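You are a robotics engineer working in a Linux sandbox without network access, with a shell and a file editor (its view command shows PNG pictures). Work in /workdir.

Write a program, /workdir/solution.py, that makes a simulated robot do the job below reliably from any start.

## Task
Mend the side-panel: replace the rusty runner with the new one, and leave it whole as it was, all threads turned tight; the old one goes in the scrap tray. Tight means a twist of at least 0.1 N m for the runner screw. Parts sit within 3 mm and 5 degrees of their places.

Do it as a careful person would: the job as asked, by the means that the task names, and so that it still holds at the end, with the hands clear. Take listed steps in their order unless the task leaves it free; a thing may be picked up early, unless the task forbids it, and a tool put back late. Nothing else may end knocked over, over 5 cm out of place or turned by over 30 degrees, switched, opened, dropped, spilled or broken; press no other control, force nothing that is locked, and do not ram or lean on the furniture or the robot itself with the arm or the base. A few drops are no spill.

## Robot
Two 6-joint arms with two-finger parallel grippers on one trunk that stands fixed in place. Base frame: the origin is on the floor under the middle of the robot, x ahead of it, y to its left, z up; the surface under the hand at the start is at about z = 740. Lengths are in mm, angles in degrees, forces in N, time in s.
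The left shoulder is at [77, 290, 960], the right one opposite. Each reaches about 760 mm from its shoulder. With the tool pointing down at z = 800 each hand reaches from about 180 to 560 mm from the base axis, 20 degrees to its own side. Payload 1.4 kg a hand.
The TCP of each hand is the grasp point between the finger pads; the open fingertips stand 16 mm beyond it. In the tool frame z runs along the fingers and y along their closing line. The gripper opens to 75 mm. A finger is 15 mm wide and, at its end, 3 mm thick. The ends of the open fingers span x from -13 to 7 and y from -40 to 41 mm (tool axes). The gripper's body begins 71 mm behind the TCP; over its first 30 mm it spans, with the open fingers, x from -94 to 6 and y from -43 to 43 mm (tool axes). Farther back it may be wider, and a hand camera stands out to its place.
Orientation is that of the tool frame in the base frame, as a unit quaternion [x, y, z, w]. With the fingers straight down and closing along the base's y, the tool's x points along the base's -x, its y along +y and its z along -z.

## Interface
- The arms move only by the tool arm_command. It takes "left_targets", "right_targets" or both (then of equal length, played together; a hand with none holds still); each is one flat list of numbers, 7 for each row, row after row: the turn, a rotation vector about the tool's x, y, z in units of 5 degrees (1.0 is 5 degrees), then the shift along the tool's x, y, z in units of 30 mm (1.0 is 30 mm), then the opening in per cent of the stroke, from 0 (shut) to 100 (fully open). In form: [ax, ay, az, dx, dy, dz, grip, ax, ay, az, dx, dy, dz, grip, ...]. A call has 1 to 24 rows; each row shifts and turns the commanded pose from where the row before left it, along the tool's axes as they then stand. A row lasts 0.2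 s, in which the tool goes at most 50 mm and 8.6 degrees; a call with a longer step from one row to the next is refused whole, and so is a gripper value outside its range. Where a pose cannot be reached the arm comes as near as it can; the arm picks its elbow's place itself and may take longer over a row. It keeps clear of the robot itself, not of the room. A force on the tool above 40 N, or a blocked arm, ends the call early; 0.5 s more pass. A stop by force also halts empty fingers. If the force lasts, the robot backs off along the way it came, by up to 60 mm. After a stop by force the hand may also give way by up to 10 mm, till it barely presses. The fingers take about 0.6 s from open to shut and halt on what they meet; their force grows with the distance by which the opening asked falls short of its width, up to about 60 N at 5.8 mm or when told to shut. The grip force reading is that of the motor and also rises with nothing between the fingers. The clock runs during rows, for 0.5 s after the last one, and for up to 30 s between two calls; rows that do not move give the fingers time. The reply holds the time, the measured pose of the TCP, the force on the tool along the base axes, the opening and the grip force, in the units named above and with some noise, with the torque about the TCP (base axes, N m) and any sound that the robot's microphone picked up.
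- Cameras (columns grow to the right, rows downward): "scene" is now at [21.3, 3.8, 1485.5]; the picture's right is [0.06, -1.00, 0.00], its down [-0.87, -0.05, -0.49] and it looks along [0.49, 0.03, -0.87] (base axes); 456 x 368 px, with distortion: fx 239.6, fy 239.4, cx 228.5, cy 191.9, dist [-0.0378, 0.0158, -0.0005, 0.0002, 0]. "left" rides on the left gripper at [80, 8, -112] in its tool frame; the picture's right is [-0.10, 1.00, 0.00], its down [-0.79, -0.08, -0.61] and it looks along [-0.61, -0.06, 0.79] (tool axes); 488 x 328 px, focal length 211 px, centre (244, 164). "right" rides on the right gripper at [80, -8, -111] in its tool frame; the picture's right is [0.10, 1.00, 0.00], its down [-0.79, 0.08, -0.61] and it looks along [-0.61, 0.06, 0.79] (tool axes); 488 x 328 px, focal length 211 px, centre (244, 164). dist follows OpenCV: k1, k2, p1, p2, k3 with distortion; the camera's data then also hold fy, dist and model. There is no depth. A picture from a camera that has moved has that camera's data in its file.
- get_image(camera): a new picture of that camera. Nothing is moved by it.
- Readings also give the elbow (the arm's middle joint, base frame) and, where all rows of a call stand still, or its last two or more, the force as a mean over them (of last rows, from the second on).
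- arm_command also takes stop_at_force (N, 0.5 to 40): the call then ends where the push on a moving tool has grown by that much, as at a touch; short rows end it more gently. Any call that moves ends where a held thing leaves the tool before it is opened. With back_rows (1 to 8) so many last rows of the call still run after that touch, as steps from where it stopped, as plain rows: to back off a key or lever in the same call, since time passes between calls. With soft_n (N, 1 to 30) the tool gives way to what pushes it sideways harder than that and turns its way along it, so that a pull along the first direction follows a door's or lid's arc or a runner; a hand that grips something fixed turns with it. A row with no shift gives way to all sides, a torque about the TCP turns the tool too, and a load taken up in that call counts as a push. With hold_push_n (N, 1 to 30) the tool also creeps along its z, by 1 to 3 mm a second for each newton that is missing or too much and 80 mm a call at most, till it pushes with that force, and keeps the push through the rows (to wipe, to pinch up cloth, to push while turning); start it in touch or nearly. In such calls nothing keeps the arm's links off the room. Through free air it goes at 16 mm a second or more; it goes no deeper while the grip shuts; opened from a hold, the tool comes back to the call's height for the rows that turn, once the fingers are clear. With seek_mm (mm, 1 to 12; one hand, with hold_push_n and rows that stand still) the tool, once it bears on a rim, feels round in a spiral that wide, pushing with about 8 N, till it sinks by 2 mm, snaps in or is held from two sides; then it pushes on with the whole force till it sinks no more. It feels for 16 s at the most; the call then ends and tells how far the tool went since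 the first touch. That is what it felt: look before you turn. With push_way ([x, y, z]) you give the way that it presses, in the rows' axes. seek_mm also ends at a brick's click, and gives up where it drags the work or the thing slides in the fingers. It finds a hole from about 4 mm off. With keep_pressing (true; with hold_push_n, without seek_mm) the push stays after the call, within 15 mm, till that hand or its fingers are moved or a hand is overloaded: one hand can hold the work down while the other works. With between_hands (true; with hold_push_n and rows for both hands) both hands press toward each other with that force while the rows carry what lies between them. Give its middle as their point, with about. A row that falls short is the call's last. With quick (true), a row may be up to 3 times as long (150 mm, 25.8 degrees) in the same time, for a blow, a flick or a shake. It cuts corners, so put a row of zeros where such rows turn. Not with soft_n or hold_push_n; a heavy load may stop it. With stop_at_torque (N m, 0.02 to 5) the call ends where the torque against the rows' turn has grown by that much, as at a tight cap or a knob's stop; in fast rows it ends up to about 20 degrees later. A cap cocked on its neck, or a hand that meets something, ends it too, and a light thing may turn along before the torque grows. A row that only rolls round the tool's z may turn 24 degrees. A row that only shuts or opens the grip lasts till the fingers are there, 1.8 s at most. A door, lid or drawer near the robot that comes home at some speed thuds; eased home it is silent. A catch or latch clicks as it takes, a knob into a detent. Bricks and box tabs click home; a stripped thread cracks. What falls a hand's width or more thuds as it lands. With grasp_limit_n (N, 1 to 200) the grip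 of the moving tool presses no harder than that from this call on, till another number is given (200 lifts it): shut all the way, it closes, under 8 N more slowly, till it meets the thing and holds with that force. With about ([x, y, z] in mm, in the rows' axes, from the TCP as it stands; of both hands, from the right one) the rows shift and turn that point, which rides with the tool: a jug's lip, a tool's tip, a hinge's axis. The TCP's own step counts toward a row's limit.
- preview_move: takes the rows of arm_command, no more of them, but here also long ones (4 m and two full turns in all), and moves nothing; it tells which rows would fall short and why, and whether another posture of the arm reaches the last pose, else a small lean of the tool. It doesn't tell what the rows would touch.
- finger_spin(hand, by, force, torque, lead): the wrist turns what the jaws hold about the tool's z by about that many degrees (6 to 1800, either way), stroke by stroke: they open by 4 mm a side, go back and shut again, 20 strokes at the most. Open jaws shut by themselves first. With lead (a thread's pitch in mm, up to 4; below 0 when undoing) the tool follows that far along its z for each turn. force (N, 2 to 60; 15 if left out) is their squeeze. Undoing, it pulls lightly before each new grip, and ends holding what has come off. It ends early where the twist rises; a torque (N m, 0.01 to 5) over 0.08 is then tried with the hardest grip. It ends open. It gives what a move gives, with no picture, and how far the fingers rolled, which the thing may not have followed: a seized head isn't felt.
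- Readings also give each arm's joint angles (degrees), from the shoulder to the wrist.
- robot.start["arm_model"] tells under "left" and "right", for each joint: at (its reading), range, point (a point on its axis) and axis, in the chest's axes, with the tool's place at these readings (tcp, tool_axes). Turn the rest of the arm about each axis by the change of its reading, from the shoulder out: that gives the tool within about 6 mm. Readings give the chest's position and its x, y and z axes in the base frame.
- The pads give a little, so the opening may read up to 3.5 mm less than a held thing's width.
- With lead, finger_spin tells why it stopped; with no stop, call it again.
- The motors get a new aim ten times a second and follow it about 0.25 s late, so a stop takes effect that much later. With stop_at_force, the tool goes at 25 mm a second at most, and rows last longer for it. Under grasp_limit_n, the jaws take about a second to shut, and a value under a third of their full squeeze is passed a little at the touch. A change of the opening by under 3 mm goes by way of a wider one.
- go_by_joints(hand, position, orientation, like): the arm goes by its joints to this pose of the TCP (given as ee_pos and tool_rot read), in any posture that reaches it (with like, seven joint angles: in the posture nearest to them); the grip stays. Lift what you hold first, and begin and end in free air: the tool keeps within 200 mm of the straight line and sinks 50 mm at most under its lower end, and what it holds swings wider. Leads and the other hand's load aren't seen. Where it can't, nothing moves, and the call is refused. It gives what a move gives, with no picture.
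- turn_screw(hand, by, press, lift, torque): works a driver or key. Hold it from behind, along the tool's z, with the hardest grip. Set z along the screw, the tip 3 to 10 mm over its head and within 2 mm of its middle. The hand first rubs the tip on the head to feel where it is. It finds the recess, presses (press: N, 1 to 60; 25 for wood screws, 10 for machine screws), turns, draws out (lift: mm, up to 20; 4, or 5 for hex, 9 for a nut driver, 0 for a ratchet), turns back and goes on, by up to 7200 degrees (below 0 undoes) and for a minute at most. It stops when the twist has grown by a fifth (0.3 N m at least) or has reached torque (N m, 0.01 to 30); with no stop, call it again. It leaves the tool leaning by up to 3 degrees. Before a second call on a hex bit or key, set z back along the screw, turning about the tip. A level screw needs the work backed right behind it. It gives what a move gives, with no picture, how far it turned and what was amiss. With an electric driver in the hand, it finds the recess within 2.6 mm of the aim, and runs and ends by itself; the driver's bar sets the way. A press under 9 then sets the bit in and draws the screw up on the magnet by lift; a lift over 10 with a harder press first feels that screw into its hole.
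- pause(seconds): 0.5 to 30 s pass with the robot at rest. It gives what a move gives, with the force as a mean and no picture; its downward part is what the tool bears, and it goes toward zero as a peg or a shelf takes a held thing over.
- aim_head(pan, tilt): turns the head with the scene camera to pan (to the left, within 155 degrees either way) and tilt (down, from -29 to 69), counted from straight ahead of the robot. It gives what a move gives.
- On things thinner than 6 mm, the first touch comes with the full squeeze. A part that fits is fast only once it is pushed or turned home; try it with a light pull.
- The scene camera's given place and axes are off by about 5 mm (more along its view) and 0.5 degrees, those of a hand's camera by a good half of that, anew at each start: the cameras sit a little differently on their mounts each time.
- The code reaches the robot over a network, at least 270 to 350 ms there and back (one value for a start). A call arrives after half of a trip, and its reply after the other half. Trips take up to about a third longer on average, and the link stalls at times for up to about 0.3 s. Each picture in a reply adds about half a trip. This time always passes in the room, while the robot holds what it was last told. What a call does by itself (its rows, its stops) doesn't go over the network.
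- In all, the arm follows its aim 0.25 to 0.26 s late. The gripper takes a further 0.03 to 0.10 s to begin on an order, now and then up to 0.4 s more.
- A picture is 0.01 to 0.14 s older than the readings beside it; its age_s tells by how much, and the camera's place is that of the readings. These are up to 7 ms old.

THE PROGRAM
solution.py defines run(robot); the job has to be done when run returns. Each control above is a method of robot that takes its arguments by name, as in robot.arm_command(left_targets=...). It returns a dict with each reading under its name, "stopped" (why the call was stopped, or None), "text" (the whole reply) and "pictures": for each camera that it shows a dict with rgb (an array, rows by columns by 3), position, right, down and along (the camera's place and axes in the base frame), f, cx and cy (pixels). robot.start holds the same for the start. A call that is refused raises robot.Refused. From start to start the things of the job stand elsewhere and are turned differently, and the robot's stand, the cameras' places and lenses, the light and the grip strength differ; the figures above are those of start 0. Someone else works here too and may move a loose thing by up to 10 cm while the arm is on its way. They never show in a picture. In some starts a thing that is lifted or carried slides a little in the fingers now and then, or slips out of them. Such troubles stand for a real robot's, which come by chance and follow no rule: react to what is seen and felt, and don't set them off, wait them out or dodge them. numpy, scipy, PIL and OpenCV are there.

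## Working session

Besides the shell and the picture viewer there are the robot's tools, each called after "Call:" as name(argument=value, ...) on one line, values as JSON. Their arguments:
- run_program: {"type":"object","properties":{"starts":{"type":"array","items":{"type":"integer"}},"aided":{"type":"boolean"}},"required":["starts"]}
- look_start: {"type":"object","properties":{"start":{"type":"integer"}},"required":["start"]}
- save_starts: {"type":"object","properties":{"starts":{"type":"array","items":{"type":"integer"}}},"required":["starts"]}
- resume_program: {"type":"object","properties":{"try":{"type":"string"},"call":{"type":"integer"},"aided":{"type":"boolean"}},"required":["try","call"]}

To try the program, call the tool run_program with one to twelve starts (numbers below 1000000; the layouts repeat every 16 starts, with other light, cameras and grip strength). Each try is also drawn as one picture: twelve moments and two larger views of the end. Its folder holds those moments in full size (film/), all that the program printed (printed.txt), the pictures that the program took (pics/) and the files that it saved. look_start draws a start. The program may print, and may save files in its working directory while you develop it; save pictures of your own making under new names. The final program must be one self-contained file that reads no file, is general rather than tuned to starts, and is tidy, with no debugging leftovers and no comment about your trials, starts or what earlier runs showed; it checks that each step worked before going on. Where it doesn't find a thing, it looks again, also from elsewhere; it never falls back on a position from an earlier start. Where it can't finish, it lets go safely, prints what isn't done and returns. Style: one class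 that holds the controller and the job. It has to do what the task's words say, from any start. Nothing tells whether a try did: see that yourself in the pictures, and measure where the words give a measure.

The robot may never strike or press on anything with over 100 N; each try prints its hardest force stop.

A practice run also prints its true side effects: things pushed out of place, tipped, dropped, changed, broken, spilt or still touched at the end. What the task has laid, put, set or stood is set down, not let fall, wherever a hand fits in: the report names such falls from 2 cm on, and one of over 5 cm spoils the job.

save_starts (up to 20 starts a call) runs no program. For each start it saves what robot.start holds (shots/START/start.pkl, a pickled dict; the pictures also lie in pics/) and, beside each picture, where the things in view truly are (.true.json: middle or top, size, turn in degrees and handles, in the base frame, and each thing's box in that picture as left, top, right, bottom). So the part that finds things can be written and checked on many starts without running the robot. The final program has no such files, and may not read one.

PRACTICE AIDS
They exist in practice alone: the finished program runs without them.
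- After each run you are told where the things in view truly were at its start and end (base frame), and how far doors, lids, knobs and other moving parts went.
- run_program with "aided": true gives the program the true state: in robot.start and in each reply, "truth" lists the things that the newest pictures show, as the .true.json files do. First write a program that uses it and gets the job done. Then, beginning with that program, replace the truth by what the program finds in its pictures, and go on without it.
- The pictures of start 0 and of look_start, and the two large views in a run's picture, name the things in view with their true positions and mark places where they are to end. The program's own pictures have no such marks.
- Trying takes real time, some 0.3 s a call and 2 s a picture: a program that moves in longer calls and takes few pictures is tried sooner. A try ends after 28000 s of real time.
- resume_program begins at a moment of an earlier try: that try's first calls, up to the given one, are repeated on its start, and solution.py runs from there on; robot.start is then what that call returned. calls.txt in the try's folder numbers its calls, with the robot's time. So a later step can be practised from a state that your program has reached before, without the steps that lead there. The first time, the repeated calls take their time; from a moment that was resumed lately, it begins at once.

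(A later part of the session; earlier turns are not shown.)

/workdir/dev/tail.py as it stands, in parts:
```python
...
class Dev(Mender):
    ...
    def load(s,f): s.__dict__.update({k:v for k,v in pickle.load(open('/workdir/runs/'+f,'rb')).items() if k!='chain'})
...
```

View /tmp/a.png

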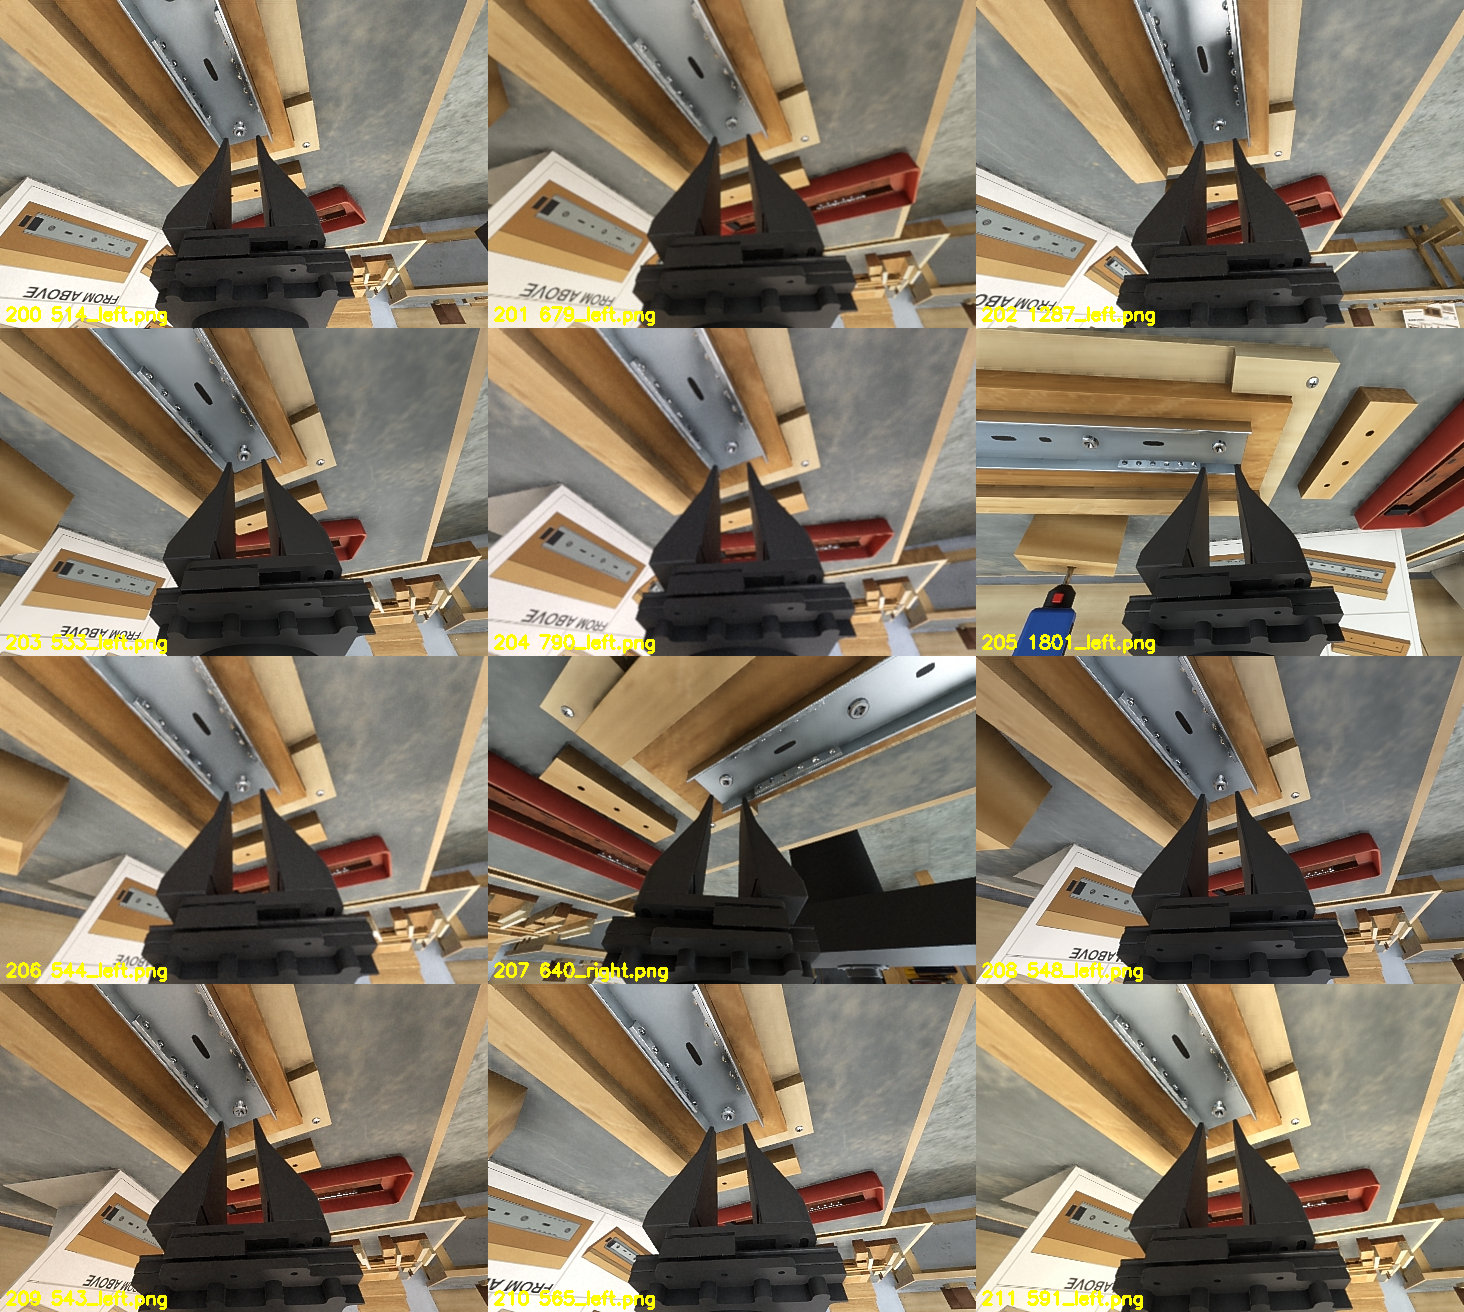

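```bash
cd /workdir; python3 - <<'EOF'
import glob,cv2,numpy as np,os,json
def num(f): return int(os.path.basename(f).split('_')[0])
def pics(d): return sorted(glob.glob(d+'/pics/*.png'),key=num)
P={num(p):p for p in pics('runs/037_start205')}
T=[]
for n in (397,408,420,430,477,485,491,500,506,508,510,514,516,524,530,549):
    im=cv2.imread(P[n]); cv2.putText(im,str(n),(5,320),0,0.8,(0,255,255),2); T.append(im)
cv2.imwrite('/tmp/b.png',np.vstack([np.hstack(T[i:i+4]) for i in range(0,16,4)]))
print(open(P[420][:-3]+'json').read()[:600])
# for each try: the latest picture that shows each of the three holes, cut out
seat={200:(415,30),201:(415,-20),202:(515,80),203:(465,-70),204:(415,-20),205:(515,-70),206:(465,-70),207:(415,-120),208:(415,-20),209:(415,-20),210:(465,-20),211:(415,-20)}
rows=[]
for s,(x,y) in seat.items():
    row=[]
    for dy in (-85,10,105):
        for p in pics(f'runs/037_start{s}')[::-1]:
            if 'scene' in p: continue
            c=json.load(open(p[:-3]+'json'))
            v=np.array([x,y+dy,771])-c['position']; z=v@c['along']
            u,w=c['cx']+c['f']*(v@c['right'])/z,c['cy']+c['f']*(v@c['down'])/z
            if 30<z<260 and 40<u<448 and 25<w<150:
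                im=cv2.getRectSubPix(cv2.imread(p),(80,80),(u,w)); im=cv2.resize(im,(240,240),interpolation=cv2.INTER_CUBIC)
                cv2.putText(im,f'{s} #{num(p)}',(3,18),0,0.6,(0,255,255),2); row.append(im); break
    rows.append(np.hstack(row))
cv2.imwrite('/tmp/a.png',np.vstack([np.hstack(rows[i:i+2]) for i in range(0,12,2)]))
EOF
```

```text
{"position": [503.2, 151.7, 891.4], "right": [0.996, 0.0887, 0.0059], "down": [0.0446, -0.5564, 0.8297], "along": [0.077, -0.8262, -0.5581], "f": 211.3, "cx": 244.0, "cy": 164.0, "age_s": 0.024}
```

View /tmp/a.png

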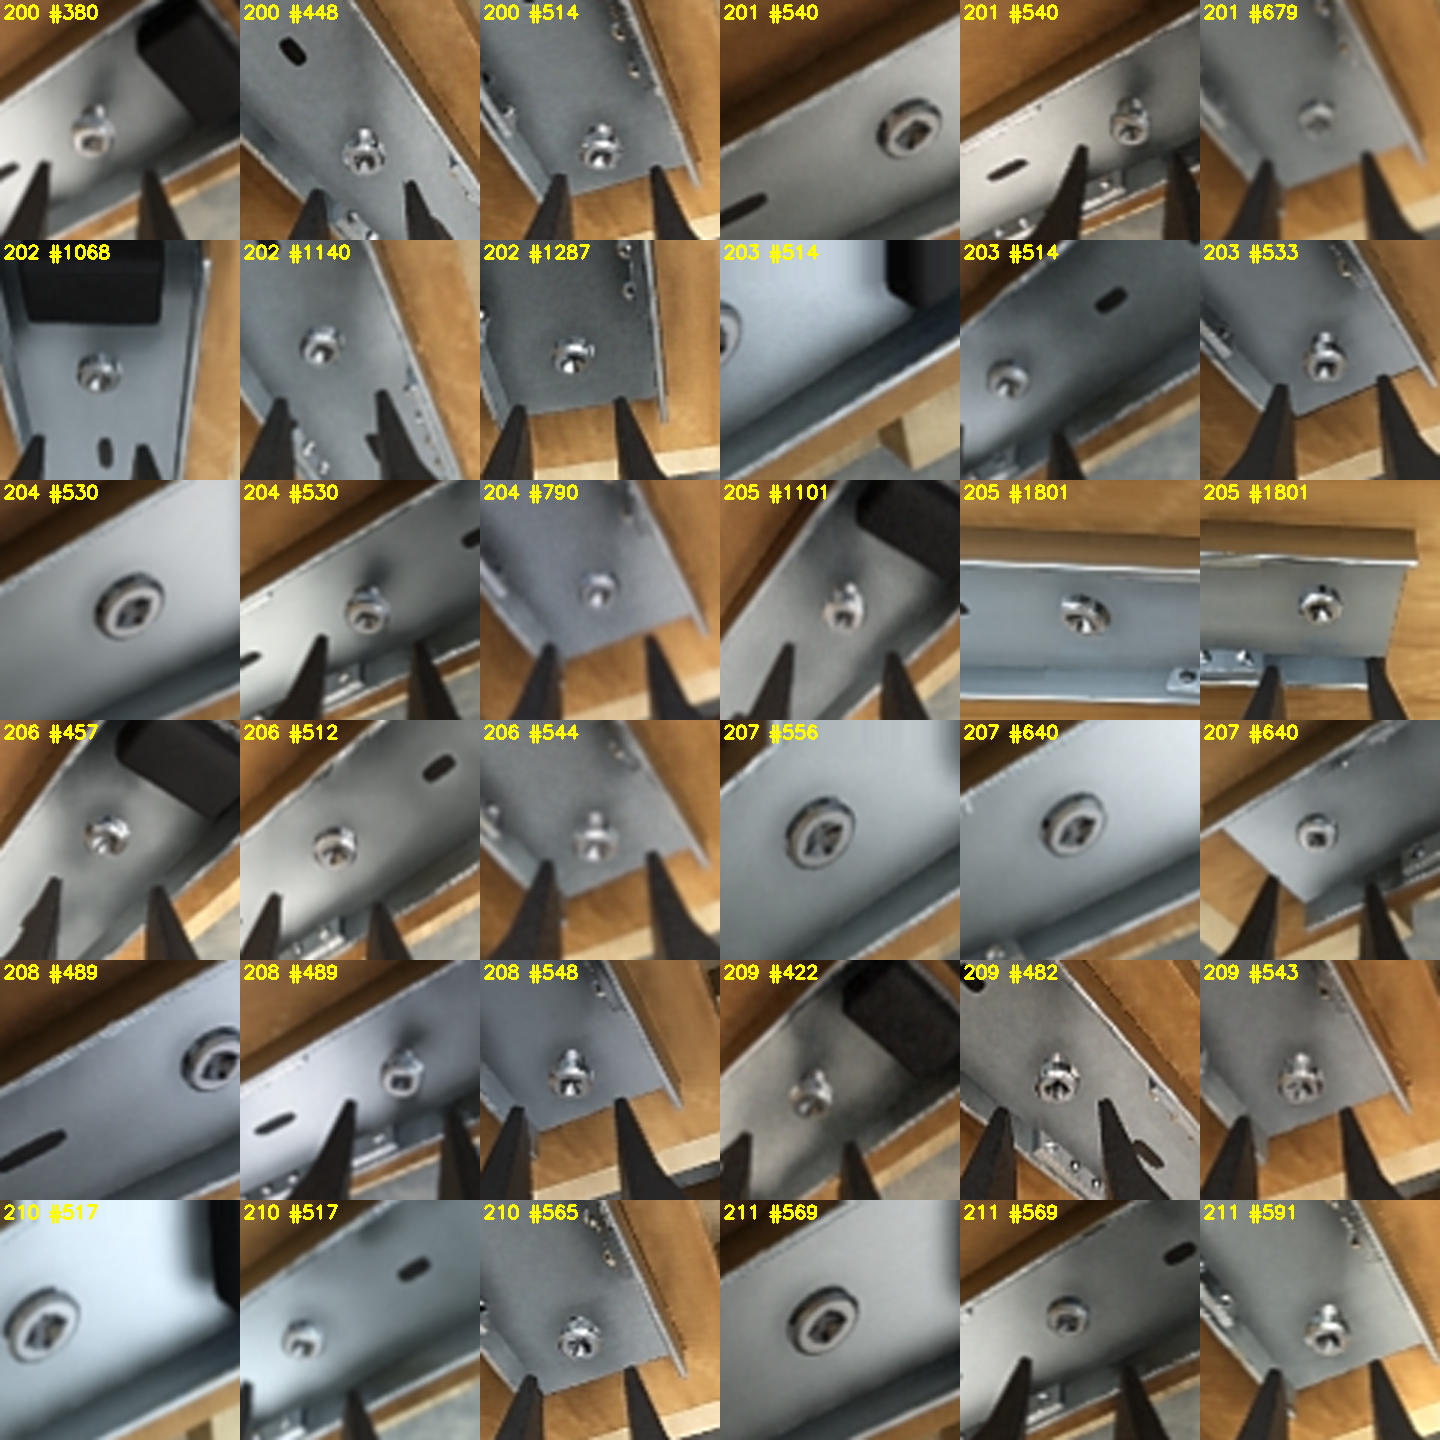

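View /tmp/b.png

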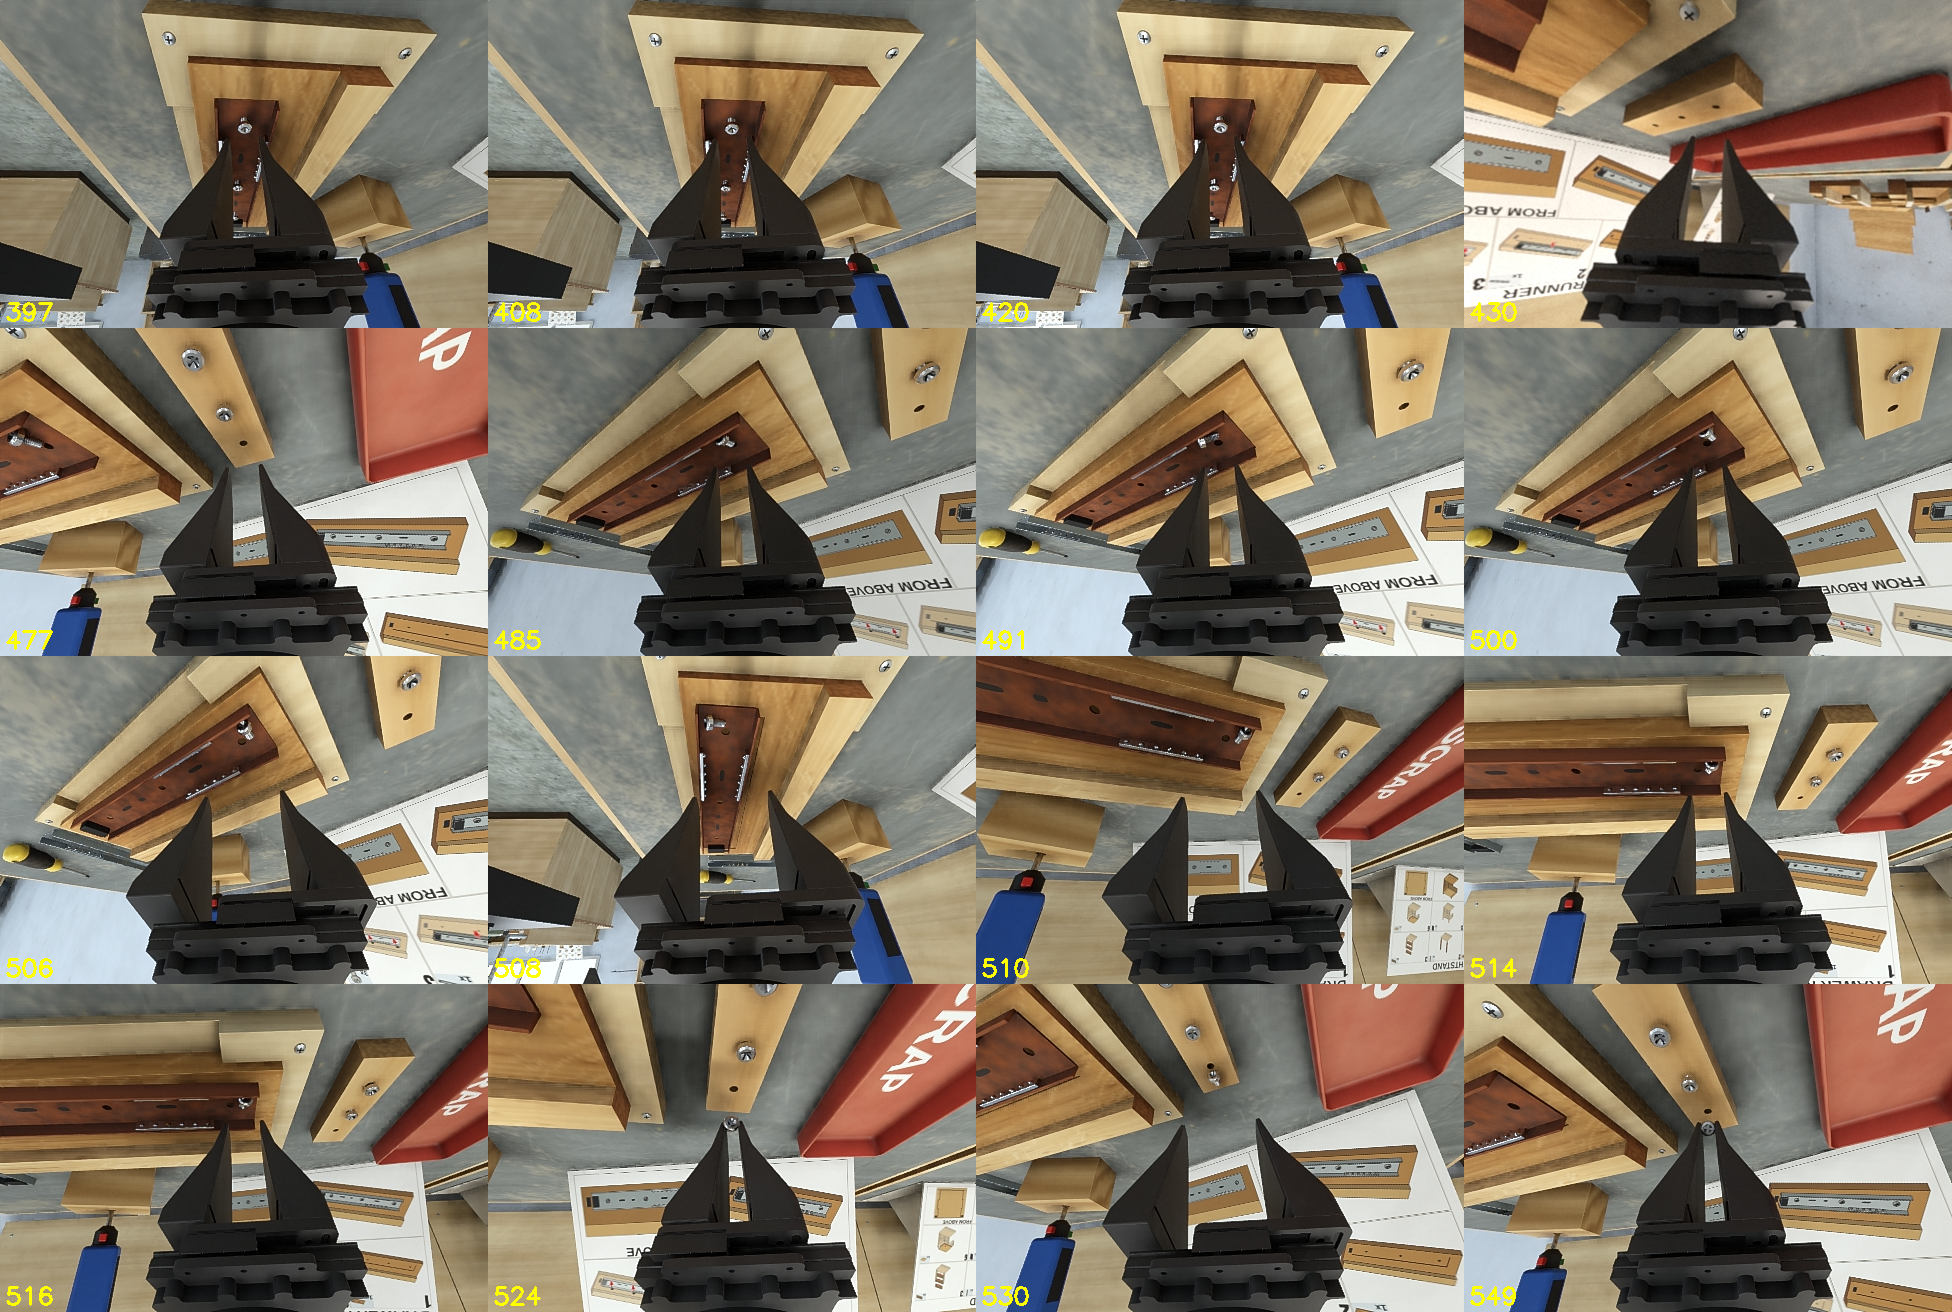

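```bash
cd /workdir && cmp solution.py dev/clean_037.py && echo "identical to the build of the last run" && wc -l solution.py && python -c "import ast;t=ast.parse(open('solution.py').read());print([ (type(n).__name__, n.name) for n in t.body if isinstance(n,(ast.ClassDef,ast.FunctionDef))])" && grep -nE "open\(|pickle|truth|imwrite|\.save\(|np\.load|debug|DEBUG|trial|TODO" solution.py; grep -n "print(" solution.py; ls
```

```text
identical to the build of the last run
1545 solution.py
[('FunctionDef', 'frame'), ('FunctionDef', 'spin'), ('FunctionDef', 'flat'), ('FunctionDef', 'nudge'), ('FunctionDef', 'apart'), ('FunctionDef', 'inv'), ('FunctionDef', 'carry'), ('FunctionDef', 'wrap'), ('FunctionDef', 'yaw_of'), ('FunctionDef', 'pointing'), ('FunctionDef', 'spread_of'), ('FunctionDef', 'placed'), ('FunctionDef', 'pinch_point'), ('FunctionDef', 'raised'), ('FunctionDef', 'turned'), ('FunctionDef', 'level'), ('FunctionDef', 'box'), ('FunctionDef', 'jig_boxes'), ('FunctionDef', 'runner_boxes'), ('FunctionDef', 'runner_solids'), ('FunctionDef', 'hole_miss'), ('FunctionDef', 'screw_solids'), ('FunctionDef', 'in_hole'), ('FunctionDef', 'loose_in'), ('FunctionDef', 'shape'), ('FunctionDef', 'fingertips'), ('ClassDef', 'Failed'), ('ClassDef', 'Slipped'), ('ClassDef', 'Mender'), ('FunctionDef', 'run')]
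1123:                print(f"Looking for a screw: {slip}.")
1317:                print(f"Looking for a screw: {slip}.")
1442:            print(f"Looking for the {kind['name']}: {slip}.")
1530:                print(f"Could not {name}: {failure}.")
1534:                print(f"Could not withdraw: {failure}.")
1541:        print("Not done: " + ", ".join(step[0] for step in steps) + "." if steps else "The side-panel is mended.")
dev
pics
runs
shots
solution.py
src
start0
tools
view
```

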